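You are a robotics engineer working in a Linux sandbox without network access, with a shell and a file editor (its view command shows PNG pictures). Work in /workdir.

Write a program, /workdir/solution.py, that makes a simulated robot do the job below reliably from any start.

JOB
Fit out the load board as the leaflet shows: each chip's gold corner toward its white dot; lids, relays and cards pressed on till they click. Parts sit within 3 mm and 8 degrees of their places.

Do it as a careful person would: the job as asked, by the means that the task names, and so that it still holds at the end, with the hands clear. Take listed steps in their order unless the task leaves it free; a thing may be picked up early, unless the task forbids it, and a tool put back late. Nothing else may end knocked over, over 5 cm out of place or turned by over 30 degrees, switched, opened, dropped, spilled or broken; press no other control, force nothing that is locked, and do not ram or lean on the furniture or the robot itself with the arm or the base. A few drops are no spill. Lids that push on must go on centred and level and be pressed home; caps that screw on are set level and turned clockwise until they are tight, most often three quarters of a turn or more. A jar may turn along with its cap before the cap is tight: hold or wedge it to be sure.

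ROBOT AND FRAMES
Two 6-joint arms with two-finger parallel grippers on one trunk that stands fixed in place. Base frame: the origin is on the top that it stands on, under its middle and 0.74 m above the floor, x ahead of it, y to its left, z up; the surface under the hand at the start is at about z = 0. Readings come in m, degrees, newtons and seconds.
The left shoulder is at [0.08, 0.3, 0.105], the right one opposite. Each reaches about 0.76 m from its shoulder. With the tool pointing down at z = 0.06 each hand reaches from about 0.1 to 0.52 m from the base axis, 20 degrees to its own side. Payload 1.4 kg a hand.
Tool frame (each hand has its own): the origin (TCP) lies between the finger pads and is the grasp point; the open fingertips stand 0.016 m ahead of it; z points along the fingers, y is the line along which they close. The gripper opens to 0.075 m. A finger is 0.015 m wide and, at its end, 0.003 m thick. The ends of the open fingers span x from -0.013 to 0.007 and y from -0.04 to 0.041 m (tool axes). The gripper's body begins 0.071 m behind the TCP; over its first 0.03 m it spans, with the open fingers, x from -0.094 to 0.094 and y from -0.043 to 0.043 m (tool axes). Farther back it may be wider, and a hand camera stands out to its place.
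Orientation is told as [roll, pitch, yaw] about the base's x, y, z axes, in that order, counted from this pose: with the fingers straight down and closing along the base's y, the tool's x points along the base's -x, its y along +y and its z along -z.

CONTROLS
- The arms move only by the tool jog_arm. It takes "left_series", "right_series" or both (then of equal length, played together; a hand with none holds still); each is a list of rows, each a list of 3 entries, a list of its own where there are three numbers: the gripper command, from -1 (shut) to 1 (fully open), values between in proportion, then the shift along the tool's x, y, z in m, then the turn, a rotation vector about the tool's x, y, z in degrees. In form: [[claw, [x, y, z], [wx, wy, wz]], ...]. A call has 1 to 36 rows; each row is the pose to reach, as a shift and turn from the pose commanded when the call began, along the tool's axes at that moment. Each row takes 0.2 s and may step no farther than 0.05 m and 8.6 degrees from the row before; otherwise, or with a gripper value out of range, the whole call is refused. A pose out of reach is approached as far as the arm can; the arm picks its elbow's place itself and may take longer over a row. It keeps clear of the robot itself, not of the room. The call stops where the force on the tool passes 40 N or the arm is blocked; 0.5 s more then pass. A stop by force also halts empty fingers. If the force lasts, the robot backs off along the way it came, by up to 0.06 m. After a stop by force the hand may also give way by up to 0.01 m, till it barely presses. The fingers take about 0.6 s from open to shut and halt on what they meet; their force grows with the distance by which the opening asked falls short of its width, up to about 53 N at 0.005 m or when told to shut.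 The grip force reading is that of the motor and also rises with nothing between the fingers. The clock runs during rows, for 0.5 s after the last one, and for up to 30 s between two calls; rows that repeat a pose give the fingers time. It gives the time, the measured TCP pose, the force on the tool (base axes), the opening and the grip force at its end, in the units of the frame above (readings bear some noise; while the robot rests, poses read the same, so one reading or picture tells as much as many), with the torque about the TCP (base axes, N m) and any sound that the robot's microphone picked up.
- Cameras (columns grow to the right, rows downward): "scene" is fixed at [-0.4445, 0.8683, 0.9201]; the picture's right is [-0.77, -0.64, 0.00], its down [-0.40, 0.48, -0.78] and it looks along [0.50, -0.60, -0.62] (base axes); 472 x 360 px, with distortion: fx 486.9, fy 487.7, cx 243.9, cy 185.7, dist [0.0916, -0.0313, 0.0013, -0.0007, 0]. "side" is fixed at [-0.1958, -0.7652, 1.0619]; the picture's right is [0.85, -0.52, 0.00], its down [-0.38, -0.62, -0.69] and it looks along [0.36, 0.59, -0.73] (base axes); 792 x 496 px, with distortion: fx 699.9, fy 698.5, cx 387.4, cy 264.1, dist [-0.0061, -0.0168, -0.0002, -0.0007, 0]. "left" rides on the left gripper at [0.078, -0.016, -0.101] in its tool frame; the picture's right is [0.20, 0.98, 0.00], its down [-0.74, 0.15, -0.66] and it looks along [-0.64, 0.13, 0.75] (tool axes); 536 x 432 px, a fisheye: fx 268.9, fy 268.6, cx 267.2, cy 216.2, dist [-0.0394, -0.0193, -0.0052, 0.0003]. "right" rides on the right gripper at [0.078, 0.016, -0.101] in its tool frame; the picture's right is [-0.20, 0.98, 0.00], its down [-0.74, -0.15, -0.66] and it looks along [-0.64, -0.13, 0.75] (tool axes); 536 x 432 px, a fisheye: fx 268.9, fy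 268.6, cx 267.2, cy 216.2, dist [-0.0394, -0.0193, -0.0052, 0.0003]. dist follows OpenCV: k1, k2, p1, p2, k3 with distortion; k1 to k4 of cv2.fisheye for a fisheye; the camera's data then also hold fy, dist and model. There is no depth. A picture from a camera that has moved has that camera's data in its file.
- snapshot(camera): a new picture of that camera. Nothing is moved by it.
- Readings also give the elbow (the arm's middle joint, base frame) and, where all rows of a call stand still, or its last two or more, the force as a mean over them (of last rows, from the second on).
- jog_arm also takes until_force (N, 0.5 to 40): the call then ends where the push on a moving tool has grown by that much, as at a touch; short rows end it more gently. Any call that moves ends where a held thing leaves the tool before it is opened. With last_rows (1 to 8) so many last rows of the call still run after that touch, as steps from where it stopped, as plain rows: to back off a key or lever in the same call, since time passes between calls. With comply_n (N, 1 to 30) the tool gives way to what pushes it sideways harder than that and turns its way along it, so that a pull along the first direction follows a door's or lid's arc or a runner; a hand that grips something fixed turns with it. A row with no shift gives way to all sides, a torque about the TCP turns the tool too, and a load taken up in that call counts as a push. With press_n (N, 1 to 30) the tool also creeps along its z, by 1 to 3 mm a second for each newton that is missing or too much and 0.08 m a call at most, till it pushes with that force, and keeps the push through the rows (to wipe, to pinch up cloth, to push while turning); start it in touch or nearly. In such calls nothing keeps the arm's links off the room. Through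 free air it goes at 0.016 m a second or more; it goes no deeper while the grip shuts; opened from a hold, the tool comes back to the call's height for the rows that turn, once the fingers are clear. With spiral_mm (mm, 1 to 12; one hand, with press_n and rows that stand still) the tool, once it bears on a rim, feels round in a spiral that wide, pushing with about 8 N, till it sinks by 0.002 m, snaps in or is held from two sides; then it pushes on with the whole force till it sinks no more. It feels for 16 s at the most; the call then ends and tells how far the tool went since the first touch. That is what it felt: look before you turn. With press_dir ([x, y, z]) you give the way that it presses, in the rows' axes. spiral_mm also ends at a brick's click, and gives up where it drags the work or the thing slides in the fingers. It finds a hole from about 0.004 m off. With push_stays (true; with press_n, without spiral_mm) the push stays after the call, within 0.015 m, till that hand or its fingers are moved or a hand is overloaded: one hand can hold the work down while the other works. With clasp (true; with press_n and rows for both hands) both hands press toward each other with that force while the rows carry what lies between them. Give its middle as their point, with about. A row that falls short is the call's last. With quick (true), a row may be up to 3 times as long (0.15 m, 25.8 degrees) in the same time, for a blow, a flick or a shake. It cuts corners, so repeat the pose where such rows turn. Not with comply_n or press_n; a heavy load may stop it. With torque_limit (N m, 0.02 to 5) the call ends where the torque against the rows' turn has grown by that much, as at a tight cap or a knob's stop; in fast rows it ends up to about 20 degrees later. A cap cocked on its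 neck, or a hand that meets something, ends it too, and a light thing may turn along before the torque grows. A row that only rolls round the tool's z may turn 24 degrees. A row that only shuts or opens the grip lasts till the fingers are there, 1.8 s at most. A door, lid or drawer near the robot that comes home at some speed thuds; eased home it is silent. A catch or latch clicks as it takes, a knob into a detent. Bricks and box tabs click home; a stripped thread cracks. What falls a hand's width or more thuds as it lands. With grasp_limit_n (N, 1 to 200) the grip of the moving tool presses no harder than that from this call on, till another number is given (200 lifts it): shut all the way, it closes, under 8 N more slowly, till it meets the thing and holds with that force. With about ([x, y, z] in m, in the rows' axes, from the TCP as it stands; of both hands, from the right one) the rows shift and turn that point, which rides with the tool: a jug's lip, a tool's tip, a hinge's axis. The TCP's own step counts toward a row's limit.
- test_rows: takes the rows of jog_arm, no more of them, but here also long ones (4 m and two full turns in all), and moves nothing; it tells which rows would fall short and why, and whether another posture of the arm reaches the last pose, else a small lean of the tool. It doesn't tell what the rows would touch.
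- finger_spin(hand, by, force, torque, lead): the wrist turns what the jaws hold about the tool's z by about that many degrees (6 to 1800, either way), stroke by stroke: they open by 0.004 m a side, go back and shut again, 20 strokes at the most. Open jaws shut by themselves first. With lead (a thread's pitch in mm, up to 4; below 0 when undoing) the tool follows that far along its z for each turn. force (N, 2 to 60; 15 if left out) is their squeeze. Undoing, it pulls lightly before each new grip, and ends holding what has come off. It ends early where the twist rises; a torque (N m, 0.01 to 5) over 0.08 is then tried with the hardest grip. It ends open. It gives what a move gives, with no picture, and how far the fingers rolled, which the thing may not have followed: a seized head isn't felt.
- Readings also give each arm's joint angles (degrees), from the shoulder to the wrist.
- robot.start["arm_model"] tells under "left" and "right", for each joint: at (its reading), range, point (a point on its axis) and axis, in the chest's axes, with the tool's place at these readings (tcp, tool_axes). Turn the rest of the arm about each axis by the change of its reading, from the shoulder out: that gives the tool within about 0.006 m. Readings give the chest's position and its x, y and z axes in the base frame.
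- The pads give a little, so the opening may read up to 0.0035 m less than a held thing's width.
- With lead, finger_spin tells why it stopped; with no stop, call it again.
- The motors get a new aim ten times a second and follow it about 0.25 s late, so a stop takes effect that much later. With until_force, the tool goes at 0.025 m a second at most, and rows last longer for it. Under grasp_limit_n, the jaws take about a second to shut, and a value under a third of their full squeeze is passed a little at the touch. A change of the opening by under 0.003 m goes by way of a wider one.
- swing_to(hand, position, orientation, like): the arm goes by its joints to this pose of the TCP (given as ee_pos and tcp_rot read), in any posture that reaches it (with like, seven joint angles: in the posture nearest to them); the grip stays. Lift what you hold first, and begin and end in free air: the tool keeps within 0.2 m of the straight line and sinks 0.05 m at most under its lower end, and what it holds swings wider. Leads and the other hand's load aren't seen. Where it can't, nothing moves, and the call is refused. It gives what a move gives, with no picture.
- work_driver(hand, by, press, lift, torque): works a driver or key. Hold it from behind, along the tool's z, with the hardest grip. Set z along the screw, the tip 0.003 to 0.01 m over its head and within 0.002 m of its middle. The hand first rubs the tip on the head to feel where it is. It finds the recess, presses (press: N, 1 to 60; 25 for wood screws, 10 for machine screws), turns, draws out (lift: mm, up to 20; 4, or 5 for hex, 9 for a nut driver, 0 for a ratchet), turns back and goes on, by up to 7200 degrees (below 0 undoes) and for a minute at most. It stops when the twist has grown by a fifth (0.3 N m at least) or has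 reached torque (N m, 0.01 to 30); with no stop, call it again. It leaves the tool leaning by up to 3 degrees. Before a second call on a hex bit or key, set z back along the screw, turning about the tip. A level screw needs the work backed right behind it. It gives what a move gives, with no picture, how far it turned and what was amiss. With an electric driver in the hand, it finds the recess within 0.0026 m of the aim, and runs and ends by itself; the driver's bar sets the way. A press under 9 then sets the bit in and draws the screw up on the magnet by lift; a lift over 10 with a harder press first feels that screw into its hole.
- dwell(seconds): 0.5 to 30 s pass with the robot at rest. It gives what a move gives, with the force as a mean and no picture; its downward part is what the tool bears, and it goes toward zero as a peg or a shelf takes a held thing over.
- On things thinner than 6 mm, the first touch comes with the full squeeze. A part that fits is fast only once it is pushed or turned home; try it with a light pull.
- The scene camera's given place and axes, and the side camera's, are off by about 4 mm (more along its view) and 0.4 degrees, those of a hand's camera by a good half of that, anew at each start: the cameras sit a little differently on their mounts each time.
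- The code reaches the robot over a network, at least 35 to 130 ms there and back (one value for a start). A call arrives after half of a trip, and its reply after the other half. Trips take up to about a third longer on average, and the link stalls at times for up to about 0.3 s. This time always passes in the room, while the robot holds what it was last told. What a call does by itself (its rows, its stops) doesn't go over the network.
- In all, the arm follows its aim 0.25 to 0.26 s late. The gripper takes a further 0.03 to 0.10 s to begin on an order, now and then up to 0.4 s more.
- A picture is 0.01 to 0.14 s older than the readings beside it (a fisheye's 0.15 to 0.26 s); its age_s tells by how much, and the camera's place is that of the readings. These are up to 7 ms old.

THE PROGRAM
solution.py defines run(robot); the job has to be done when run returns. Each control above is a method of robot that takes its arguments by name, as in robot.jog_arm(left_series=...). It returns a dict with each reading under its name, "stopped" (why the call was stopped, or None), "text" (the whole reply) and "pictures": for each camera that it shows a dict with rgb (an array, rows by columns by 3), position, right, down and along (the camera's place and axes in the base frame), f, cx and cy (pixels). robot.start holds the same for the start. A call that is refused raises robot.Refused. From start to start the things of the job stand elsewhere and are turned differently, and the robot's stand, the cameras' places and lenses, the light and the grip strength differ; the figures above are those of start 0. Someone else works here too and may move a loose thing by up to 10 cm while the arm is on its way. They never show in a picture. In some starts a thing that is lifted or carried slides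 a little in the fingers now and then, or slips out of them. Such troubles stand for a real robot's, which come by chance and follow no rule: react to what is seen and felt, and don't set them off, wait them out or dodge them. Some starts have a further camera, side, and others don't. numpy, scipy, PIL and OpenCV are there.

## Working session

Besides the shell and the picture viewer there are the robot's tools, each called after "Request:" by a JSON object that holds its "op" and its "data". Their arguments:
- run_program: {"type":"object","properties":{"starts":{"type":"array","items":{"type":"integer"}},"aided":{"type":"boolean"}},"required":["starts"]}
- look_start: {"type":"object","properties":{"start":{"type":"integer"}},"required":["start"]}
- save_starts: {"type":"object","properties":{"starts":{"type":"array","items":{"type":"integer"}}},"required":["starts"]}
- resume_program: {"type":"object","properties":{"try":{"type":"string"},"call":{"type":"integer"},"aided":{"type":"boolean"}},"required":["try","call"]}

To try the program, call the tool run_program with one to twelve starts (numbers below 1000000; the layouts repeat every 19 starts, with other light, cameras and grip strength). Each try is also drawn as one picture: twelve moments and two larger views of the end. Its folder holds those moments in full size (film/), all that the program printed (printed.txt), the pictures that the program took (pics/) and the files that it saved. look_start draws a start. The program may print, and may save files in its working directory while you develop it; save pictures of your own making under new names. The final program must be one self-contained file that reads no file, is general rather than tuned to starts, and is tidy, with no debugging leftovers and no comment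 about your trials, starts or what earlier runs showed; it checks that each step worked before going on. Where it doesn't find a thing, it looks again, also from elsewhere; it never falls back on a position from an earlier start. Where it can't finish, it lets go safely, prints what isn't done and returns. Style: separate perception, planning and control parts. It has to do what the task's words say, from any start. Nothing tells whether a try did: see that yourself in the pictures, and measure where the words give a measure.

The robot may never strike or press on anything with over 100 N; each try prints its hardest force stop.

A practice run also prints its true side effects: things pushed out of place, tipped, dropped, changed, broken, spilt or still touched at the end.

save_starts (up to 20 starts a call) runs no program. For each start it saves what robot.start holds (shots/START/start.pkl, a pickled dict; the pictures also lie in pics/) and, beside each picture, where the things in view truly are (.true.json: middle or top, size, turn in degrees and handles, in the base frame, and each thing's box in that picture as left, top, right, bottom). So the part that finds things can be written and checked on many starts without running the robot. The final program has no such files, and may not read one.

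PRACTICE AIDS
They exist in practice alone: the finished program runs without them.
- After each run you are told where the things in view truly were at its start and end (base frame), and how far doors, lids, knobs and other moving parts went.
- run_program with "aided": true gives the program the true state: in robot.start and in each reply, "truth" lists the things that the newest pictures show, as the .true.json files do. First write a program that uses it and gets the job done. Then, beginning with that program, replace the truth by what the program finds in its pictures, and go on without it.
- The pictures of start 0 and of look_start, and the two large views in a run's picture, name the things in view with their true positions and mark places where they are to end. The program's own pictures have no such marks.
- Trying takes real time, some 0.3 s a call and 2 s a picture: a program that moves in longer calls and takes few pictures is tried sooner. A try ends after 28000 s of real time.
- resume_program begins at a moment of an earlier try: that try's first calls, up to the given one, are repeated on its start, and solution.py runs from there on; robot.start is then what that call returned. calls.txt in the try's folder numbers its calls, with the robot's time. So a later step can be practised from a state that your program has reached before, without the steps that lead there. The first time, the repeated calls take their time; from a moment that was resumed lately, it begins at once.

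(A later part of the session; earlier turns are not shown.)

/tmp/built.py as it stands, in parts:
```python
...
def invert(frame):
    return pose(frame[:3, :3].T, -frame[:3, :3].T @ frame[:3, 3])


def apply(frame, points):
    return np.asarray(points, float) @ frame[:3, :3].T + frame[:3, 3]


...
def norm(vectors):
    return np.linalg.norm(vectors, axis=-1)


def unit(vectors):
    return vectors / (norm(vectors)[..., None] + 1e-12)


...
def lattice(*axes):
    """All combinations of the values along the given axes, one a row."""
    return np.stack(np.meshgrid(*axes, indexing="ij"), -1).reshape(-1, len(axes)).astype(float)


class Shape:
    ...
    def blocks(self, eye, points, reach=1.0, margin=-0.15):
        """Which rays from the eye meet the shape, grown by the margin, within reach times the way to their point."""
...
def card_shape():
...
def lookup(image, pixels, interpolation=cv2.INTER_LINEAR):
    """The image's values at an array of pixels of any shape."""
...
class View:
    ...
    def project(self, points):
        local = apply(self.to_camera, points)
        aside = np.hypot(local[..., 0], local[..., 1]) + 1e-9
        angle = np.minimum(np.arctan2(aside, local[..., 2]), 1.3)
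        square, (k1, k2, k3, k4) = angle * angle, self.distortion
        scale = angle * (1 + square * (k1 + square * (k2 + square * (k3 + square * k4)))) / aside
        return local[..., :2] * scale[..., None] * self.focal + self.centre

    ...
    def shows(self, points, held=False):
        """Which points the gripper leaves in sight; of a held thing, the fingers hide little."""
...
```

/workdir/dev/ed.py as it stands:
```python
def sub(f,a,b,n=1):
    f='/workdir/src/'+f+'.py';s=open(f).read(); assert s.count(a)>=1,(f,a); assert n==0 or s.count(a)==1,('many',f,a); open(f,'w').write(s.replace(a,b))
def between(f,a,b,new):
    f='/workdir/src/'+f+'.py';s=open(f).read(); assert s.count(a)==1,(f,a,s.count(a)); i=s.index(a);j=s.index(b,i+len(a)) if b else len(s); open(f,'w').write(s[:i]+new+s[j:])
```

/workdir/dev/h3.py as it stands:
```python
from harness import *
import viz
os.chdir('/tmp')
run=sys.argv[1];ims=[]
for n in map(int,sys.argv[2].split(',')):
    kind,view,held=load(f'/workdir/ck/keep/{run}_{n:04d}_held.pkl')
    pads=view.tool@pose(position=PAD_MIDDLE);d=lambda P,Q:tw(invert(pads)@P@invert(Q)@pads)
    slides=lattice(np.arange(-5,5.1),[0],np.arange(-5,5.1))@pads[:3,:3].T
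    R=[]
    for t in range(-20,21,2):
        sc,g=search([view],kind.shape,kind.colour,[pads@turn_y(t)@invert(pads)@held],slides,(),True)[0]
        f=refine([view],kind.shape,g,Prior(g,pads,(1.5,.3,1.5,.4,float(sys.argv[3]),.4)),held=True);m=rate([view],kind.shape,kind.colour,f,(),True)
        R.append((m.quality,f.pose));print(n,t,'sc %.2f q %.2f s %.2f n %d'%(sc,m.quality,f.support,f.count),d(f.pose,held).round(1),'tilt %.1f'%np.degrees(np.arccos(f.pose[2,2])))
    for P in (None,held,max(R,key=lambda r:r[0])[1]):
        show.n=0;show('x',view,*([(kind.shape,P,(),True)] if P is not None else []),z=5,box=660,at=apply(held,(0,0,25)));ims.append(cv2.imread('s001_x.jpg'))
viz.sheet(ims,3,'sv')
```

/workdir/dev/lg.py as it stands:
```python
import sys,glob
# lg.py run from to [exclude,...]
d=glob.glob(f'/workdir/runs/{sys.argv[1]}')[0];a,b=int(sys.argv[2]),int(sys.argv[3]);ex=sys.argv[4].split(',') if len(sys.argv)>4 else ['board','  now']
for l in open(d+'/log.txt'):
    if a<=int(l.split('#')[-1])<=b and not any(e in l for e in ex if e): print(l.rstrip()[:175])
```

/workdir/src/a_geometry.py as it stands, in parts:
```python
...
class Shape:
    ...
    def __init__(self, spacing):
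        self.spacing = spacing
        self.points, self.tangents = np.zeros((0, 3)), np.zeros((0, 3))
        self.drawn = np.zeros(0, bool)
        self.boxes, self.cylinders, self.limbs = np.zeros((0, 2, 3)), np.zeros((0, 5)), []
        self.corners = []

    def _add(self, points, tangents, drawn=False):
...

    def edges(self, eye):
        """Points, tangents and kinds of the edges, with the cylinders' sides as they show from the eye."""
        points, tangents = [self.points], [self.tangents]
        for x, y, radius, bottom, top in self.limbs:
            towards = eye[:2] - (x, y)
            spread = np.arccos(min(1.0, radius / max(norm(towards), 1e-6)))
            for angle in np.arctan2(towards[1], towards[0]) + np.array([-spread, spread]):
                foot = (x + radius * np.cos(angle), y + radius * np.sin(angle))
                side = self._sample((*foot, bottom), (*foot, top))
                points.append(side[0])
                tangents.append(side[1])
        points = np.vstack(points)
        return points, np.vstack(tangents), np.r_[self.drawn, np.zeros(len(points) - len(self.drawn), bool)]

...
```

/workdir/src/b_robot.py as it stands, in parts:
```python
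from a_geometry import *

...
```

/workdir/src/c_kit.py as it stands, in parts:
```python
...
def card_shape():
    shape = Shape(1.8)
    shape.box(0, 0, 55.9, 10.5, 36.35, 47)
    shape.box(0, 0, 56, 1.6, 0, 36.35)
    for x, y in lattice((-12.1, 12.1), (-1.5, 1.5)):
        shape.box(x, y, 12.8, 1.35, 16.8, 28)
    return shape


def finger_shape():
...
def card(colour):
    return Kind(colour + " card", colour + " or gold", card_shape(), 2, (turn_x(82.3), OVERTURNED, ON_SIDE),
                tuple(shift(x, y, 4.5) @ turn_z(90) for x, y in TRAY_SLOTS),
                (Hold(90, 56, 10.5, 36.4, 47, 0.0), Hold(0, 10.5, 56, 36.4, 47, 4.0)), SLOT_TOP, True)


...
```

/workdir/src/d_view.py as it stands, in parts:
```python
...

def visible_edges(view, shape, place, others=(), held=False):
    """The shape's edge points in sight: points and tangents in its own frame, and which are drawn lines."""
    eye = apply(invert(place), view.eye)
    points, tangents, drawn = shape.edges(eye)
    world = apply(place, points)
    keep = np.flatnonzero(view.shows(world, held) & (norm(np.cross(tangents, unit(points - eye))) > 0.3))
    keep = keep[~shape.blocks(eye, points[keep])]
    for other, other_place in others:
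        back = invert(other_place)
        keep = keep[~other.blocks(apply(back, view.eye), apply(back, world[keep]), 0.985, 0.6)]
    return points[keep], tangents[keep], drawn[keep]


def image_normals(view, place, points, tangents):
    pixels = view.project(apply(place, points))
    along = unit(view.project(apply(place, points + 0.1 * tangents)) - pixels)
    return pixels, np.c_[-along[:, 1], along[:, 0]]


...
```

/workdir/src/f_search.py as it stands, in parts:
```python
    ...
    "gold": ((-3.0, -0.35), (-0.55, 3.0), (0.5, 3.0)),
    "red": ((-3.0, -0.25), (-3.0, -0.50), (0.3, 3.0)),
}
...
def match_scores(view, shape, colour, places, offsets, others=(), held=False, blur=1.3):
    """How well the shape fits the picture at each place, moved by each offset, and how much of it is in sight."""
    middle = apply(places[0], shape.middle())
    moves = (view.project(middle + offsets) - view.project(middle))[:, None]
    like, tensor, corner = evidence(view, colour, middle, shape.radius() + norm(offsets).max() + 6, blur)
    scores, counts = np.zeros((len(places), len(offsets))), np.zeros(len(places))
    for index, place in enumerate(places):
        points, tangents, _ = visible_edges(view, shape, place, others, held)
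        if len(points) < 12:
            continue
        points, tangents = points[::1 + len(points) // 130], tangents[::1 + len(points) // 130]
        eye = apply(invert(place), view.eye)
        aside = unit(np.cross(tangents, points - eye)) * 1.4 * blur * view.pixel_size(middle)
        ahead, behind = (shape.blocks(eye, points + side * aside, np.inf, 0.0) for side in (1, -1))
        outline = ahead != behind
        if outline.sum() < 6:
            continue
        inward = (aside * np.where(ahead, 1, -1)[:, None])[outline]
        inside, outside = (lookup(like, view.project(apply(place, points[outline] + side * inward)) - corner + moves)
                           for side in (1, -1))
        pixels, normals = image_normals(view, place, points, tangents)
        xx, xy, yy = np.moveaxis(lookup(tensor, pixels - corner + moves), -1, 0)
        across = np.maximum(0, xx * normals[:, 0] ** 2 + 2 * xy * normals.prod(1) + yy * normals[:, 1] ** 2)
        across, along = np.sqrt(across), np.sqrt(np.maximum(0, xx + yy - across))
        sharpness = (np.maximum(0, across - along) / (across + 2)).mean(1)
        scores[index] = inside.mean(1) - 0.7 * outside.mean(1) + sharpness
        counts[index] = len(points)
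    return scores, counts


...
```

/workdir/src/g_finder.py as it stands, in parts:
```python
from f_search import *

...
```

View /workdir/v/sv.png

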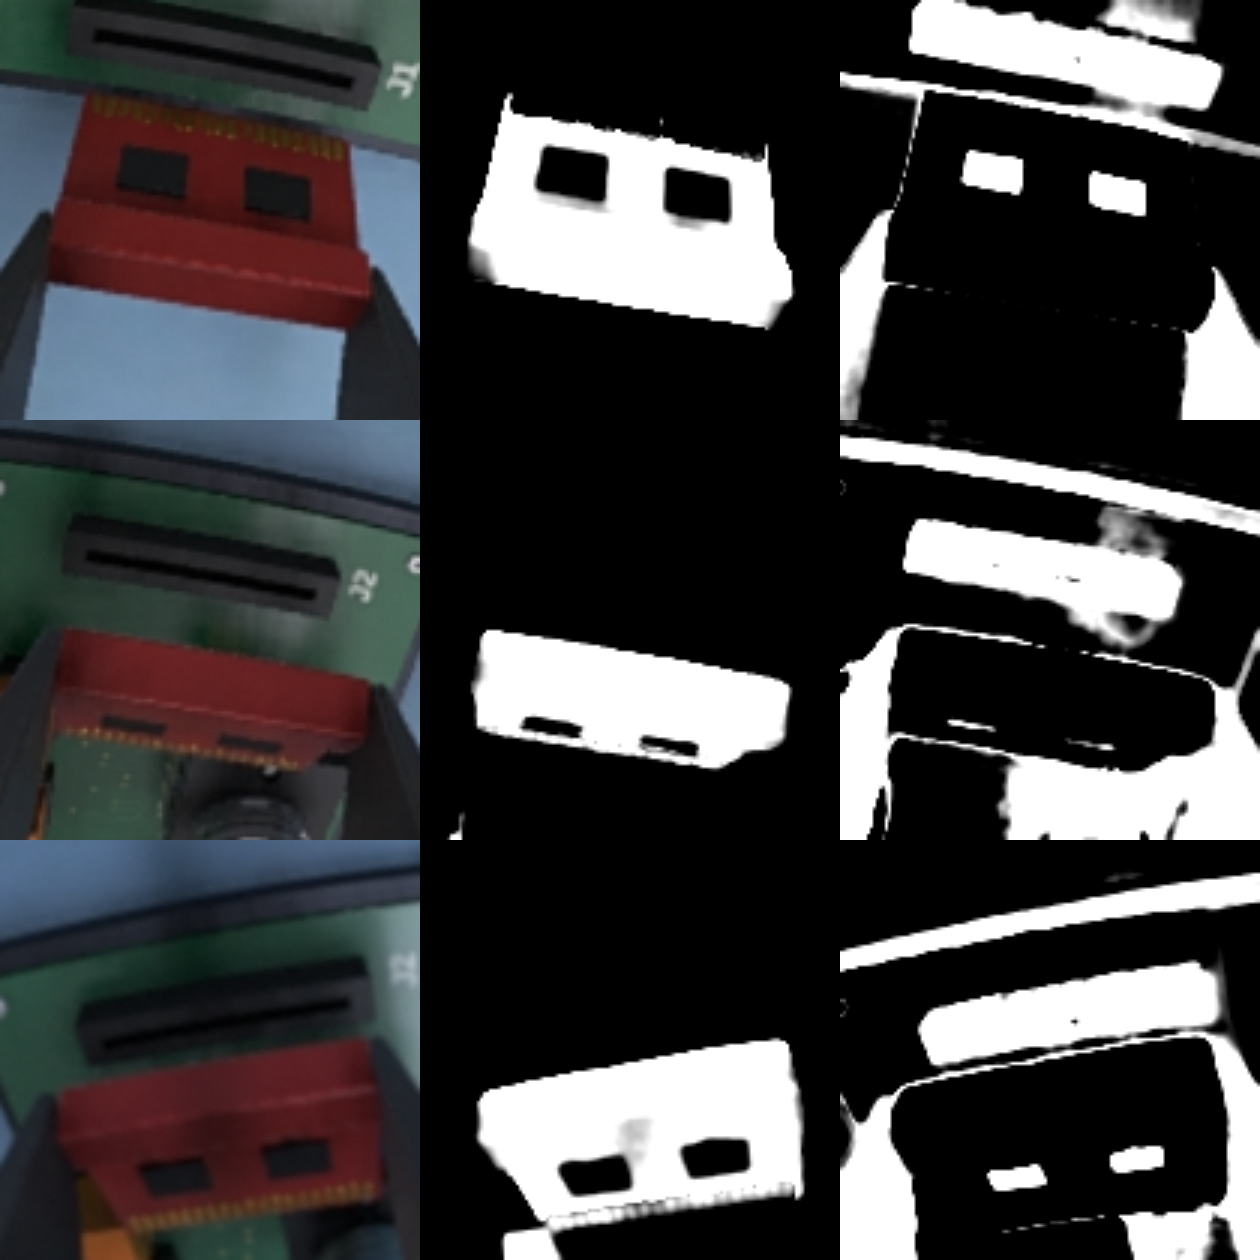

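```bash
cd /workdir/dev; cat ed.py; python - <<'E'
from ed import *
sub('a_geometry','''        self.corners = []
''','''        self.corners, self.inlays = [], np.zeros((0, 2, 3))
''')
sub('a_geometry','''    def edges(self, eye):''','''    def inlay(self, beside, on):
        """Pairs of points beside and on a patch that is not of the thing's own colour."""
        self.inlays = np.concatenate([self.inlays, np.stack([beside, on], 1)])

    def edges(self, eye):''')
sub('c_kit','''        shape.box(x, y, 12.8, 1.35, 16.8, 28)
''','''        shape.box(x, y, 12.8, 1.35, 16.8, 28)
        rim = np.vstack([lattice((-1, 1), [0], (-0.7, 0, 0.7)), lattice(np.linspace(-0.7, 0.7, 5), [0], (-1, 1))])
        shape.inlay(rim * (8.0, 0, 7.4) + (x, 0.55 * y, 22.4), rim * (5.0, 0, 4.0) + (x, 1.47 * y, 22.4))
''')
sub('c_kit','colour + " or gold", card_shape()','colour + " or brass", card_shape()')
sub('f_search','''    "red": (''','''    "brass": ((-3.0, -0.35), (-0.55, 3.0), (0.2, 3.0)),
    "red": (''')
sub('f_search','''((-3.0, -0.25), (-3.0, -0.50), (0.3, 3.0))''','''((-3.0, -0.25), (-3.0, -0.45), (0.2, 3.0))''')
sub('f_search','''        inside, outside = (lookup(like, view.project(apply(place, points[outline] + side * inward)) - corner + moves)
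                           for side in (1, -1))
''','''        pairs = np.stack([points[outline] + inward, points[outline] - inward], 1)
        if len(shape.inlays):
            shown = in_sight(view, shape, place, shape.inlays.reshape(-1, 3), others, held).reshape(-1, 2).all(1)
            pairs = np.concatenate([pairs, shape.inlays[shown]])
        inside, outside = (lookup(like, view.project(apply(place, pairs[:, side])) - corner + moves) for side in (0, 1))
''')
between('d_view','def visible_edges','def image_normals','''def in_sight(view, shape, place, points, others=(), held=False):
    """Which points, given in the shape's frame, neither the gripper nor the shape itself nor other things hide."""
    world = apply(place, points)
    shown = view.shows(world, held)
    shown[shown] = ~shape.blocks(apply(invert(place), view.eye), points[shown])
    for other, other_place in others:
        back = invert(other_place)
        shown[shown] = ~other.blocks(apply(back, view.eye), apply(back, world[shown]), 0.985, 0.6)
    return shown


def visible_edges(view, shape, place, others=(), held=False):
    """The shape's edge points in sight: points and tangents in its own frame, and which are drawn lines."""
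    eye = apply(invert(place), view.eye)
    points, tangents, drawn = shape.edges(eye)
    keep = in_sight(view, shape, place, points, others, held) & (norm(np.cross(tangents, unit(points - eye))) > 0.3)
    return points[keep], tangents[keep], drawn[keep]


''')
E
cd ..; python dev/h3.py 028_start33 392 1.0 | cut -c1-110
```

```text
def sub(f,a,b,n=1):
    f='/workdir/src/'+f+'.py';s=open(f).read(); assert s.count(a)>=1,(f,a); assert n==0 or s.count(a)==1,('many',f,a); open(f,'w').write(s.replace(a,b))
def between(f,a,b,new):
    f='/workdir/src/'+f+'.py';s=open(f).read(); assert s.count(a)==1,(f,a,s.count(a)); i=s.index(a);j=s.index(b,i+len(a)) if b else len(s); open(f,'w').write(s[:i]+new+s[j:])
392 -20 sc 0.98 q 1.39 s 0.45 n 147 [  2.    0.1  -4.8  -0.  -22.    0.1] tilt 23.9
392 -18 sc 1.07 q 1.42 s 0.40 n 163 [  3.    0.   -5.6  -0.  -17.7   0. ] tilt 19.6
392 -16 sc 1.01 q 1.42 s 0.42 n 154 [  0.8   0.   -2.8  -0.  -17.1   0. ] tilt 18.9
392 -14 sc 0.84 q 1.34 s 0.41 n 183 [ -5.2  -0.    5.1   0.  -15.4   0. ] tilt 17.3
392 -12 sc 0.88 q 1.26 s 0.38 n 212 [ -2.3  -0.7   2.    0.5 -10.2   0.2] tilt 12.1
392 -10 sc 0.88 q 1.03 s 0.38 n 201 [  5.    0.1   2.4   0.  -11.7  -0.1] tilt 13.5
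392 -8 sc 0.96 q 1.39 s 0.52 n 241 [ 6.  -0.1  1.7  0.2 -5.2 -0. ] tilt 7.0
392 -6 sc 1.02 q 1.46 s 0.52 n 257 [ 4.8 -0.2  2.   0.1 -2.7  0.1] tilt 4.5
392 -4 sc 1.03 q 1.49 s 0.48 n 253 [ 1.8  0.  -2.7 -0.  -4.   0.1] tilt 5.9
392 -2 sc 1.12 q 1.50 s 0.50 n 249 [ 1.3  0.1 -2.1 -0.  -3.8  0. ] tilt 5.6
392 0 sc 1.15 q 1.82 s 0.60 n 241 [ 0.5 -0.1 -0.5  0.1  4.2  0.2] tilt 2.4
392 2 sc 1.25 q 1.94 s 0.70 n 241 [-0.2 -0.1  0.4  0.1  6.   0.1] tilt 4.1
392 4 sc 1.24 q 1.96 s 0.71 n 241 [-0.6 -0.1  0.9  0.1  6.4  0. ] tilt 4.6
392 6 sc 1.29 q 1.98 s 0.72 n 241 [-0.7 -0.   1.2  0.1  6.7 -0. ] tilt 4.9
392 8 sc 1.32 q 2.39 s 0.81 n 248 [-1.6 -0.1  3.  -0.  13.1  0.1] tilt 11.2
392 10 sc 1.47 q 2.40 s 0.82 n 248 [-1.7 -0.1  3.  -0.  13.3  0.1] tilt 11.4
392 12 sc 1.45 q 2.43 s 0.84 n 248 [-2.  -0.1  3.5 -0.  13.8  0. ] tilt 11.9
392 14 sc 1.35 q 2.43 s 0.84 n 248 [-2.2 -0.1  3.8 -0.1 14.1  0. ] tilt 12.3
392 16 sc 1.12 q 2.42 s 0.84 n 248 [-2.2 -0.1  3.8 -0.  14.3  0.1] tilt 12.4
392 18 sc 1.06 q 1.99 s 0.74 n 265 [-1.6 -0.6  3.2  0.4 17.5  0.2] tilt 15.6
392 20 sc 0.92 q 1.42 s 0.45 n 254 [-5.1 -0.3 -0.4  0.2 22.3  0.2] tilt 20.4
```

```bash
cd /workdir; python dev/lg.py 028_start33 585 625 | cut -c1-150; python dev/lg.py 028_start32 812 890 | cut -c1-150
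```

```text
 find red card [(2.51, [279.0, 561.0, 5.0], 0.12)] #586
red card in J1 at [279. 561.   5.] left 9.2 ('final', 31, 52, 56, 72) #586
 inspect 2.09 [-0.97 -0.57  0.27 -2.1   1.19 -0.31] #589
 down [-0.2  -0.29  1.16 -0.12 -0.08  0.04] #592
 closed 54.6 [-0.43 -0.05 -0.02  0.02 -0.29  0.14] #593
  wall 0.44 [  -0.   -113.95    0.  ] #594
  held 2.47 0 [ 0.04 -0.09  0.7   0.14 20.32 -0.07] #596
  loosened [-0.32 -4.57  2.58] 55.6 6.2 #598
  swung [0.08 4.01 2.49] 55.6 5.9 #599
  held 2.23 0 [  1.    -0.     2.42  -0.07 -31.8   -0.02] #603
  tilt -31.8 [-0.08  4.3  48.25] true [([289, 275, 73], 90.0, 54)] #603
  wall 0.1 [  -0.   -113.95    0.  ] #603
  held 2.37 0 [ 0.36 -0.   -0.5   0.    0.17 -0.01] #605
  loosened [-1.07 -4.99  1.46] 55.3 5.8 #607
  swung [-0.21  3.82  3.  ] 55.3 6.5 #608
  held 2.23 0 [  3.23  -0.     1.83  -0.04 -31.81  -0.03] #612
  tilt -31.81 [-0.08  4.3  48.88] true [([290, 276, 71], 90.0, 56)] #612
  wall 0.3 [  -0.  -130.5  -14.3] #612
  held 2.26 0 [ 0.27  0.   -0.42  0.03  0.18 -0.04] #614
  loosened [-0.72 -4.09  3.3 ] 55.4 6.5 #616
  swung [-0.14 -1.73  3.95] 55.8 4.4 #617
  held 2.11 0 [  3.74  -0.01  -0.91   0.   -24.43  -0.14] #621
  tilt -24.43 [-0.09  3.19 47.28] true [([291, 244, 53], 90.0, 30)] #621
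  held 2.16 0 [ 1.23  0.   -1.61  0.01 -0.07 -0.01] #623
  released [ 0.17 -0.44  0.99] True #812
 SEAT orange relay in K4 2.42 [ 0.23 -0.41  0.52 -0.05  0.1  -0.07] #813
 TRUTH [ 2. -1.  0.] -90.0 2 [0.015, 0.045] #813
CK 13 call 813 t 1839.0 cpu 824 #813
red card in J1 at [ 466. -373.    4.] right 3.7 ('final', 36, 45, 56, 72) #813
 inspect 2.18 [-0.84  0.51  1.29  0.42 -0.75  0.36] #816
 down [ 0.96  0.35 -0.18 -0.21  0.14  0.07] #819
 closed 54.9 [-1.01 -1.54  0.12 -0.19 -0.27 -0.15] #820
  wall 0.42 [  -0.   -113.95    0.  ] #821
  held 2.22 0 [-1.9  -0.   -0.36 -0.05  0.82  0.08] #823
  loosened [-1.89 -4.79  2.23] 55.3 5.8 #825
  swung [-2.78 -2.78  3.78] 55.9 4.4 #826
  held 1.81 0 [  3.11  -0.     0.25   0.09 -20.62  -0.11] #830
  tilt -20.62 [ 0.    3.76 45.81] true [([286, -201, 62], -90.0, 12)] #830
  wall 0.1 [  -0.   -113.95    0.  ] #830
  held 1.83 0 [-0.05 -0.    0.14  0.02 -0.19 -0.06] #832
  loosened [-2.45 -5.34  0.74] 55.5 6.3 #834
  swung [-2.38 -2.35  2.92] 55.5 6.1 #835
  held 1.83 0 [ 2.78 -0.02 -1.44  0.03 -8.51 -0.04] #839
  tilt -8.51 [-0.02  4.53 45.18] true [([286, -197, 61], -90.0, 6)] #839
TROUBLE Stopped('no clear way') [([286, -197, 61], -90.0, 6)] #839
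  held 1.52 0 [-0.54 -0.13  1.04  0.08 -0.72  0.1 ] #843
 set down [-1.31  1.03  0.83  0.02  0.04 -0.38] [-1.31  0.02  1.32] #845
red card in J1 at [399. -56.  16.] right 2.4 ('final', 35, 15, 56, 72) #848
 inspect 2.41 [ 0.73  5.83 -8.4  31.    0.73 -0.14] #851
red card in J1 at [400. -51.   3.] right 5.7 ('final', 36, 45, 56, 72) #851
 inspect 1.97 [ 0.64  1.48  0.6  -0.07  0.2   0.54] #854
 down [ 1.94  1.23  0.   -0.12  0.26  0.25] #857
 closed 55.2 [ 1.65  0.32  0.09 -0.1   0.27  0.41] #858
  wall 0.44 [  -0.   -113.95    0.  ] #859
  held 2.19 0 [ 2.41 -0.   -4.4  -0.06  0.59  0.02] #861
  loosened [ -2.68 -16.37  11.61] 56.0 4.4 #863
  swung [-1.05  0.57  3.19] 55.8 4.2 #864
  held 1.58 0 [ -0.23   0.01   3.59   0.03 -49.95  -0.07] #868
  tilt -49.95 [ 0.01  4.84 45.19] true [([289, -174, 62], -89.0, 73)] #868
  wall 2.57 [  -0.   -113.95    0.  ] #868
  held 1.68 0 [-1.11 -0.    2.   -0.11 -0.41  0.14] #870
  loosened [-0.84 -6.64  5.07] 55.7 5.5 #872
  swung [-1.33  3.46  2.04] 55.7 5.3 #873
  held 1.84 0 [  3.14   0.     4.32   0.06 -32.02  -0.  ] #877
  tilt -32.02 [ 0.    4.25 51.65] true [([289, -174, 73], -105.0, 89)] #877
  wall 4.27 [  -0.   -113.95    0.  ] #877
  held 1.73 0 [ 0.03 -0.    0.04 -0.01  0.    0.02] #879
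  loosened [-1.95 -6.48  0.95] 55.7 5.3 #881
  swung [-0.55  4.46  2.72] 55.7 6.4 #882
  held 1.79 0 [  3.59   0.     5.22   0.03 -31.99  -0.01] #886
  tilt -31.99 [ 0.    4.17 54.96] true [([290, -173, 75], -113.0, 88)] #886
TROUBLE Stopped('no clear way') [([290, -173, 75], -113.0, 88)] #886
  held 1.49 0 [-0.29  0.   -0.13  0.01 -0.04 -0.01] #890
```

```bash
cd /workdir; awk '$1>=858 && $1<=868' runs/028_start32/trace.txt | cut -c1-260;  awk '$1>=838 && $1<=846' runs/028_start32/trace.txt | cut -c1-260; cat src/i_motion.py src/k_arm.py src/b_robot.py
```

```text
858 1927.6 jog r 2  [24.9, 22.6, 0.0, 104.1, 35.2, 57.4, -59.9] P [404, -77, 20] F [-0.6, -0.8, -0.4] M [-0.02, 0.01, -0.01] w 55.2
859 1928.8 jog r 3  [24.9, 21.2, 0.0, 101.2, 40.1, 57.4, -60.0] P [402, -78, 40] F [0.3, 1.2, -2.2] M [0.02, -0.04, -0.01] w 55.2
860 1933.8 jog r 19  [42.4, 12.6, 0.0, 104.2, 77.5, 106.3, -44.6] P [287, -197, 95] F [0.1, -0.3, 1.7] M [0.01, 0.04, 0.04] w 55.0
861 snap 
862 1936.6 jog r 5  [41.2, 11.4, 0.0, 110.3, 70.8, 106.5, -47.1] P [288, -204, 74] F [1.2, 3.8, 13.8] M [0.45, 0.38, -0.12] w 54.9
863 1937.5 jog r 2 {'grasp_limit_n': 2.5} [40.9, 12.3, 0.0, 112.1, 69.7, 108.0, -47.3] P [287, -212, 66] F [1.1, -0.2, 3.4] M [-0.04, 0.08, 0.02] w 56.0
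864 1941.1 jog r 15  [34.3, 1.0, 0.0, 117.1, 59.5, 89.4, -55.2] P [289, -185, 65] F [2.3, 1.1, -0.3] M [-0.11, -0.04, 0.0] w 55.8
865 1942.0 jog r 2  [34.3, 1.0, 0.0, 117.1, 59.5, 89.5, -55.2] P [289, -186, 65] F [1.0, 1.3, -1.1] M [-0.07, -0.01, -0.01] w 55.8
866 1943.0 jog r 2 {'grasp_limit_n': 200.0} [34.3, 1.0, 0.0, 117.1, 59.5, 89.5, -55.2] P [289, -185, 65] F [0.8, 1.1, 0.2] M [-0.09, -0.04, 0.0] w 55.0
867 1944.3 jog r 4  [33.3, -0.5, 0.0, 114.2, 64.1, 89.4, -56.0] P [289, -191, 84] F [-1.1, 0.7, -1.8] M [0.01, -0.04, -0.02] w 55.0
868 snap 
838 1883.2 jog r 4  [34.2, 0.5, 0.0, 111.2, 68.5, 91.2, -54.9] P [285, -194, 95] F [1.1, 0.3, -1.7] M [-0.03, -0.06, -0.05] w 54.8
839 snap 
840 1886.1 jog r 2  [34.3, 0.4, 0.0, 111.2, 68.5, 91.2, -54.9] P [285, -194, 95] F [1.6, 0.6, -1.2] M [-0.04, -0.05, -0.04] w 54.8
841 1887.2 jog r 3  [34.2, 0.0, 0.0, 108.1, 72.1, 91.2, -55.0] P [285, -195, 111] F [-0.6, 0.0, -2.4] M [-0.03, -0.04, 0.0] w 54.8
842 1891.0 jog r 14  [23.1, 18.3, 0.0, 103.4, 37.4, 52.3, -59.2] P [403, -76, 57] F [-0.7, -0.1, 1.6] M [-0.03, 0.07, -0.02] w 54.8
843 snap 
844 1892.9 jog r 2  [23.4, 19.3, 0.0, 103.5, 37.4, 52.5, -59.9] P [402, -75, 48] F [-0.6, 0.3, 0.9] M [0.06, 0.03, 0.02] w 54.8
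845 1894.4 jog r 5  [23.4, 19.4, 0.0, 105.0, 35.3, 52.5, -59.3] P [401, -75, 43] F [1.5, -1.4, 4.3] M [-0.01, 0.02, 0.01] w 54.8
846 1895.4 jog r 2  [23.3, 19.4, 0.0, 105.0, 35.3, 52.4, -59.3] P [401, -75, 43] F [2.0, 0.1, 1.1] M [0.05, 0.02, -0.01] w 54.8
from h_terrain import *


# ======================================================================================================================
# Planning: collision checks and ways through free air
# ======================================================================================================================

FINGER_LEVELS = np.array([16, 13, 10, 6, 2, -4, -12, -20, -30, -40, -50, -60, -70.0])
FINGER_BACKS = np.interp(-FINGER_LEVELS, (-16, -11.7, 25, 55, 70), (-8.5, -10.5, -42, -92, -94))
FINGER_THICKNESSES = np.interp(-FINGER_LEVELS, (-16, 12, 49, 70), (3, 7.6, 23, 26))
FINGER_SKIN = np.array([(x, y, z) for z, back, thickness in zip(FINGER_LEVELS, FINGER_BACKS, FINGER_THICKNESSES)
                        for x in np.linspace(back, 6.5, 6 if z > 0 else 9) for y in (0.8, thickness)])
BODY_SKIN = np.vstack([lattice(np.linspace(-94, 8, 7), np.linspace(-43, 43, 6), (-71, -100)),
                       lattice((-76, -44, -12), (-32, 0, 32), (-125, -150))])
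CAMERA_AXES = np.array([(-0.2, 0.98, 0), (-0.74, -0.15, -0.66), (-0.64, -0.13, 0.75)])
CAMERA_SKIN = np.vstack([(78, 16, -101) + lattice((-18, 0, 18), (-18, 0, 18), (0, -30)) @ CAMERA_AXES,
                         lattice((25, 50), (-5, 25), (-120,))])
CAMERA_BALLS, CAMERA_RADIUS = np.array([(84, 20.6, -131.6), (80, 17, -108)]), 17.0
BALL = unit(np.vstack([np.eye(3), -np.eye(3), lattice((-1, 1), (-1, 1), (-1, 1))]))

TRAVEL_HEIGHT = 38.0

# The room that the robot keeps free round its own parts.
ARM_FOOT, LINK_RADIUS = np.array([42.0, 112, 60]), 48.5
POST_AXIS, POST_RADIUS, POST_FOOT_RADIUS = np.array([(36.0, 0, 10), (-113, 0, 400)]), 26.0, 40.0


def finger_skin(opening):
    return np.vstack([finger_points(FINGER_SKIN, side, opening) for side in (-1, 1)])


def arm_skin(hand, joints):
    """Points on the wrist's motors and the forearm."""
    _, elbow, forearm_end, wrist = arm_points(hand, joints)
    outward = (turn_z(joints[0]) @ turn_y(sum(joints[1:4]) - 180))[:3, 0]
    middles = np.array([wrist, wrist + 55 * outward, forearm_end, (forearm_end + elbow) / 2])
    return (middles[:, None] + 42 * BALL).reshape(-1, 3)


def distance_to_segment(points, start, end):
    share = np.clip((points - start) @ (end - start) / np.sum((end - start) ** 2), 0, 1)
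    return norm(points - start - share[:, None] * (end - start))


def robot_clearance(hand, joints, points):
    """How far points that ride with the tool, the camera and the forearm keep from the rest of the robot."""
    tool, chain = forward_kinematics(hand, joints), arm_points(hand, joints)
    balls = apply(tool, np.vstack([points, CAMERA_BALLS * (1, -SIDES[hand], 1)]))
    radii = np.r_[np.zeros(len(points)), CAMERA_RADIUS, CAMERA_RADIUS]
    base, other = arm_base(hand), arm_base(hand) * (1, -1, 1)
    gaps = [distance_to_segment(balls, *chain[:2]) - radii - LINK_RADIUS]
    gaps += [(abs(balls - middle * (1, 1, 0)) - ARM_FOOT).max(1) - radii for middle in (base, other)]
    balls, radii = np.vstack([balls, chain[1:], chain[1:3].mean(0)]), np.r_[radii, [36] * 4]
    gaps += [distance_to_segment(balls, *POST_AXIS) - radii - POST_RADIUS,
             distance_to_segment(balls, other * (1, 1, 0), other * (1, 1, 4)) - radii - LINK_RADIUS - 12,
             np.hypot(np.maximum(0, norm(balls[:, :2]) - POST_FOOT_RADIUS),
                      np.maximum(0, balls[:, 2] - POST_FOOT_HEIGHT)) - radii - 15]
    return min(gap.min() for gap in gaps)


class Space:
    """Tells where one hand may go."""

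    def __init__(self, hand, calibration, terrain, mishaps):
        self.hand, self.calibration, self.terrain, self.mishaps = hand, calibration, terrain, mishaps

    def bad_luck(self, tool):
        """An extra cost for poses near those at which something went wrong."""
        return sum(2.0 for other in self.mishaps if norm(tool[:3, 3] - other[:3, 3]) < 20 and angle_between(tool, other) < 10)

    def joints(self, tool):
        return self.calibration.joints(self.hand, tool)

    def tool(self, joints):
        return self.calibration.tool(self.hand, joints)

    def bulk_clearance(self, joints, tool, opening):
        """The room left round everything but the fingers' ends."""
        fingers = finger_skin(opening)
        bulk = np.vstack([BODY_SKIN, CAMERA_SKIN * (1, -SIDES[self.hand], 1), fingers[fingers[:, 2] < -25]])
        return min(self.terrain.clearance(apply(tool, bulk), 5) - 3,
                   self.terrain.clearance(arm_skin(self.hand, joints), 12) - 3,
                   robot_clearance(self.hand, joints, np.vstack([BODY_SKIN, fingers])) - 5)

    def admits(self, joints, opening):
        """Whether a posture can be taken at all, with no room to spare."""
        return joint_margin(joints) > -0.5 and self.bulk_clearance(joints, self.tool(joints), opening) > -5

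    def travel_clearance(self, joints, opening, load):
        tool = self.tool(joints)
        ends = apply(tool, np.vstack([finger_skin(opening), load]))
        return min(self.bulk_clearance(joints, tool, opening) - 5, self.terrain.clearance(ends, 12) - 12,
                   ends[:, 2].min() - TRAVEL_HEIGHT)

    def raised(self, joints, height, radius=np.inf):
        """A posture like this one with the TCP that high, and the wrist no farther out than the radius."""
        tool = forward_kinematics(self.hand, joints)
        outward = turn_z(joints[0])[:3, 0]
        excess = max(0, (arm_points(self.hand, joints)[3] - arm_base(self.hand)) @ outward - radius)
        for pull in np.arange(excess, excess + 200, 10):
            higher = inverse_kinematics(self.hand, shift(z=max(0, height - tool[2, 3])) @ pose(position=-pull * outward) @ tool)
            if higher[2] > JOINT_LOW[2] + 6:
                break
        return np.clip(higher, JOINT_LOW, JOINT_HIGH)

    def route(self, start, goal, opening, load=np.zeros((0, 3))):
        """The postures along the lowest clear way between two postures, or along the clearest if none is clear."""
        slack = [min(0, self.travel_clearance(joints, opening, load)) for joints in (start, goal)]
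        ends = [forward_kinematics(self.hand, joints)[:3, 3] for joints in (start, goal)]
        best, best_clearance = None, -np.inf
        for height, radius in [(0, np.inf), *lattice((85, 105, 130, 160, 200), (np.inf, 330, 250))]:
            corners = [start, self.raised(start, height, radius), self.raised(goal, height, radius), goal]
            way = postures_between(self.hand, corners)
            clearance = np.inf
            for joints in way:
                spot = forward_kinematics(self.hand, joints)[:3, 3]
                allowance = min([0] + [room - 1 for room, end in zip(slack, ends) if norm((spot - end)[:2]) < 14])
                clearance = min(clearance, self.travel_clearance(joints, opening, load) - allowance)
                if clearance <= best_clearance:
                    break
            if clearance > best_clearance:
                best, best_clearance = way, clearance
            if clearance >= 0:
                break
        return best, best_clearance


def postures_between(hand, corners, step=22.0, turn=6.5):
    """Straight runs of the joints from corner to corner, cut into small steps."""
    way = []
    for start, end in zip(corners, corners[1:]):
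        tools = [forward_kinematics(hand, start + share * (end - start)) for share in np.linspace(0, 1, 7)]
        length = max(max(norm(a[:3, 3] - b[:3, 3]) / step, angle_between(a, b) / turn) for a, b in zip(tools, tools[1:]))
        way += [start + share * (end - start) for share in np.linspace(0, 1, int(np.ceil(6 * length - 1e-3)) + 1)[1:]]
    return way or [corners[-1]]


def parked_joints(hand):
    return np.array([55.0 * SIDES[hand], -5, 103, 60, 0, 0])


def viewpoints(hand):
    """Postures from which a hand's camera overlooks the table."""
    for swing, (shoulder, elbow, pitch), roll, spin in itertools.product(
            range(-100, 101, 20), ((-18, 107, 80), (-15, 92, 78), (2, 92, 80), (5, 76, 76), (22, 72, 78)),
            (-20, 0, 20), (-75, -35, 0, 35, 75)):
        yield np.array([swing, shoulder, elbow, pitch, roll, spin], float)
from j_touches import *


# ======================================================================================================================
# Control: one arm
# ======================================================================================================================

JOINT_STIFFNESS = np.array([80, 80, 80, 10, 10, 10]) * 1000 * np.radians(1) ** 2
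JOINT_FRICTION = np.array([0.2, 0.5, 0.38, 0.22, 0.32, 0.34])
JOINT_PLAY = np.array([0.1, 0, 0, 0, 0, 0])


class Stopped(Exception):
    """A move ended early."""


def read_tool(reply, hand):
    rotation = Rotation.from_euler("xyz", reply[hand + "_tcp_rot"], degrees=True).as_matrix() @ TOOL_DOWN
    return pose(rotation, 1000 * np.array(reply[hand + "_ee_pos"]))


def read_mount(reply, hand):
    picture = reply["pictures"][hand]
    axes = Rotation.from_matrix(np.array([picture["right"], picture["down"], picture["along"]]).T).as_matrix()
    return invert(read_tool(reply, hand)) @ pose(axes, 1000 * np.array(picture["position"]))


class Lag:
    """By how much each joint trails its command, either way. What is learnt of it holds only close by."""

    def __init__(self):
        self.extra = {1: np.zeros(6), -1: np.zeros(6)}

    def expected(self, directions, moves):
        extra = np.where(directions > 0, self.extra[1], self.extra[-1])
        return JOINT_FRICTION * directions + extra * np.exp(-abs(moves) / 2)

    def learn(self, lags, directions, moves):
        for way, extra in self.extra.items():
            extra *= np.exp(-abs(moves) / 2)
            extra += 0.7 * (directions == way) * (np.clip(lags - way * JOINT_FRICTION, -0.6, 0.6) - extra)


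class Arm:
    """Moves one arm to true poses, making up for its errors and its friction."""

    def __init__(self, robot, hand, calibration):
        self.robot, self.hand, self.calibration = robot, hand, calibration
        self.reply, self.lag = robot.start, Lag()
        self.readings = inverse_kinematics(hand, read_tool(robot.start, hand))
        self.command, self.swing_side = None, 0.0
        self.opening_asked, self.table_colour, self.sounds = FULL_OPENING, TABLE_RGB, ""

    @property
    def tool(self):
        return self.calibration.tool(self.hand, self.readings, self.swing_side)

    @property
    def joints(self):
        """The readings, with the first joint's play taken out."""
        return self.readings - JOINT_PLAY * self.swing_side

    @property
    def opening(self):
        return 1000 * self.reply[self.hand + "_width"]

    def _take(self, reply):
        readings = inverse_kinematics(self.hand, read_tool(reply, self.hand))
        self.swing_side = np.clip(self.swing_side + (readings[0] - self.readings[0]) / JOINT_PLAY[0], -1, 1)
        self.reply, self.readings = reply, readings
        self.sounds += reply["text"]

    def rest(self):
        """Commands the pose that the arm has, so that the command is known and the arm pushes on nothing."""
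        tool = forward_kinematics(self.hand, self.readings)
        orientation = Rotation.from_matrix(tool[:3, :3] @ TOOL_DOWN).as_euler("xyz", degrees=True)
        self.command = self.readings.copy()
        self._take(self.robot.swing_to(hand=self.hand, position=(tool[:3, 3] / 1000).tolist(),
                                       orientation=orientation.tolist()))

    def send(self, commands, **options):
        """Plays joint commands as rows."""
        if self.command is None:
            self.rest()
        commands = [posture for pair in zip([self.command] + commands, commands)
                    for posture in postures_between(self.hand, pair, 46, 8.2)]
        claw = float(np.clip(2 * self.opening_asked / FULL_OPENING - 1, -1, 1))
        for first in range(0, len(commands), 36):
            back = invert(forward_kinematics(self.hand, self.command))
            twists = [to_twist(back @ forward_kinematics(self.hand, joints)) for joints in commands[first:first + 36]]
            rows = [[claw, (twist[:3] / 1000).tolist(), np.degrees(twist[3:]).tolist()] for twist in twists]
            try:
                self._take(self.robot.jog_arm(**{self.hand + "_series": rows}, **options))
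            except self.robot.Refused as refusal:
                raise Stopped(f"a move was refused: {refusal}") from refusal
            self.command = commands[first:first + 36][-1]
            if self.reply["stopped"] or "out of reach" in self.reply["text"]:
                self.command = None
                raise Stopped(self.reply["stopped"] or "out of reach")

    def follow(self, way, free=True, **options):
        """Takes the joints through a list of postures, leading each by the lag to be expected."""
        if self.command is None:
            self.rest()
        start, previous, command = self.readings, self.joints, self.command
        commands, directions = [], np.zeros(6)
        for joints in way:
            moving = abs(joints - previous) > 0.04
            directions = np.where(moving, np.sign(joints - previous), directions)
            previous = np.where(moving, joints, previous)
            ahead = joints + JOINT_PLAY * directions + self.lag.expected(directions, joints - start)
            command = np.where(directions != 0, ahead, np.clip(command, joints - JOINT_FRICTION, joints + JOINT_FRICTION))
            commands.append(command)
        self.send(commands + [command], **options)
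        self.lag.learn(self.command - self.readings, directions * free, self.readings - start)

    def straight(self, *tools, step=12.0, **options):
        """Moves the tool in straight lines through true poses."""
        way = []
        for start, end in zip((self.tool, *tools), tools):
            count = int(max(norm(end[:3, 3] - start[:3, 3]) / step, angle_between(start, end) / 5)) + 1
            way += [self.calibration.joints(self.hand, blend(start, end, share)) for share in np.linspace(0, 1, count + 1)[1:]]
        self.follow([np.clip(joints, JOINT_LOW - 1, JOINT_HIGH + 1) for joints in way], **options)

    def settle(self, tool, tolerance, tries=2):
        """Corrects what is left of an error after a move."""
        for _ in range(tries):
            if norm(self.tool[:3, 3] - tool[:3, 3]) > tolerance:
                self.straight(tool)

    def deflection(self, point, force):
        """By how much the command has to lead the soft joints for them to push with a force at a point."""
        return np.r_[force, np.cross(point, force)] @ joint_twists(self.hand, self.readings) / JOINT_STIFFNESS

    def push(self, point, force):
        """Pushes with this much more force at a point."""
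        self.send([self.command + share * self.deflection(point, force) for share in (0.5, 1, 1)])

    def relax(self):
        """Takes the command back to where the arm is."""
        self.follow([self.joints], free=False)

    def feel_round(self, direction, force, width):
        """Presses on in a direction and feels for a hole in a spiral."""
        try:
            self.send([self.command] * 2, press_n=force, spiral_mm=width, press_dir=(direction @ self.tool[:3, :3]).tolist())
        except Stopped:
            pass
        self.rest()

    def set_opening(self, opening, **options):
        self.opening_asked = opening
        if self.command is None:
            self.rest()
        self.send([self.command] * 2, **options)

    def look(self):
        picture = self.robot.snapshot(camera=self.hand)["pictures"][self.hand]
        view = self.calibration.locate(View(picture, self.hand, self.readings, self.swing_side, self.opening))
        colour = table_colour(view)
        view.table_colour = self.table_colour = self.table_colour if colour is None else colour
        return view
from a_geometry import *


# ======================================================================================================================
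# The robot's build
# ======================================================================================================================

SIDES = {"left": 1, "right": -1}
SHOULDER_OUT, UPPER_ARM, FOREARM, FOREARM_BEND, WRIST_LINK = 20.0, 264.0, 252.2, 13.76, 74.0
WRIST_TO_TCP = np.array([44.0, 0.0, 166.4])
JOINT_LOW = np.array([-135.0, -80.0, 22.0, -87.0, -86.0, -116.0])
JOINT_HIGH = np.array([135.0, 112.0, 172.0, 87.0, 86.0, 116.0])
FULL_OPENING = 75.0
PAD_MIDDLE = np.array([-2.5, 0, 10.0])

# A finger's corners in the tool frame, with y counted outward from its pad.
TIP_INNER, TIP_OUTER, TIP_BACK = (5.4, 0.0, 15.6), (5.3, 2.7, 15.9), (-9.8, -0.16, 11.7)
KNUCKLE, FINGER_SHOULDER, FINGER_BACK = (5.47, 7.52, -11.98), (5.57, 22.91, -49.03), (-41.82, 1.52, -25.24)
FINGER_FRONT = (6.07, 3.01, -53.6)
FINGER_PIECES = (
    np.array([TIP_INNER, TIP_OUTER, (-8.5, 0, 15), (-8.5, 2.7, 15), KNUCKLE, (5.7, 1, -12), (-31, 1, -12)]),
    np.array([KNUCKLE, (5.7, 1, -12), (-31, 1, -12), FINGER_SHOULDER, (5.6, 25, -64), (6, 2.5, -64), (-70, 2.5, -57)]),
)


def arm_base(hand):
    return np.array([60.0, 300.0 * SIDES[hand], 105.0])


def arm_points(hand, joints):
    """Shoulder, elbow, the forearm's end and the wrist, for joints (swing, shoulder, elbow, pitch, roll, spin)."""
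    swing, shoulder, elbow, pitch = joints[:4]
    leans = np.array([90, shoulder, shoulder + elbow - FOREARM_BEND, shoulder + elbow + pitch])
    lengths = np.array([SHOULDER_OUT, UPPER_ARM, FOREARM, WRIST_LINK])
    out, up = np.cumsum(lengths * sin(leans)), np.cumsum(lengths * cos(leans))
    return arm_base(hand) + np.c_[out * cos(swing), out * sin(swing), up]


def forward_kinematics(hand, joints):
    wrist = turn_z(joints[0]) @ turn_y(sum(joints[1:4]) - 180) @ turn_x(joints[4]) @ turn_z(joints[5])
    rotation = wrist[:3, :3] @ TOOL_DOWN
    return pose(rotation, arm_points(hand, joints)[3] + rotation @ WRIST_TO_TCP)


def inverse_kinematics(hand, tool):
    """The joints that give a tool pose, or those of the stretched arm if it is too far."""
    wrist = tool[:3, 3] - tool[:3, :3] @ WRIST_TO_TCP - arm_base(hand)
    swing = np.degrees(np.arctan2(wrist[1], wrist[0]))
    local = turn_z(-swing)[:3, :3] @ tool[:3, :3] @ TOOL_DOWN
    lean, roll, spin = np.degrees([np.arctan2(local[0, 2], local[2, 2]), np.arcsin(np.clip(-local[1, 2], -1, 1)),
                                   np.arctan2(local[1, 0], local[1, 1])])
    out, up = norm(wrist[:2]) - SHOULDER_OUT + WRIST_LINK * sin(lean), wrist[2] + WRIST_LINK * cos(lean)
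    bend = np.degrees(np.arccos(np.clip(
        (out ** 2 + up ** 2 - UPPER_ARM ** 2 - FOREARM ** 2) / (2 * UPPER_ARM * FOREARM), -1, 1)))
    shoulder = np.degrees(np.arctan2(out, up) - np.arctan2(FOREARM * sin(bend), UPPER_ARM + FOREARM * cos(bend)))
    elbow = bend + FOREARM_BEND
    return np.array([swing, shoulder, elbow, lean + 180 - shoulder - elbow, roll, spin])


def joint_margin(joints):
    return min((joints - JOINT_LOW).min(), (JOINT_HIGH - joints).min())


def joint_twists(hand, joints):
    """What a degree of each joint does to the tool, as columns of twists in the world's axes."""
    swung = turn_z(joints[0])
    leant = swung @ turn_y(sum(joints[1:4]) - 180)
    axes = np.array([swung[:3, 2], *[swung[:3, 1]] * 3, leant[:3, 0], (leant @ turn_x(joints[4]))[:3, 2]])
    pivots = np.vstack([arm_base(hand), arm_points(hand, joints)[[0, 1, 2, 3, 3]]])
    return np.radians(np.c_[np.cross(pivots, axes), axes].T)


def finger_points(corners, side, opening):
    return (np.asarray(corners, float) + (0, opening / 2, 0)) * (1, side, 1)
```

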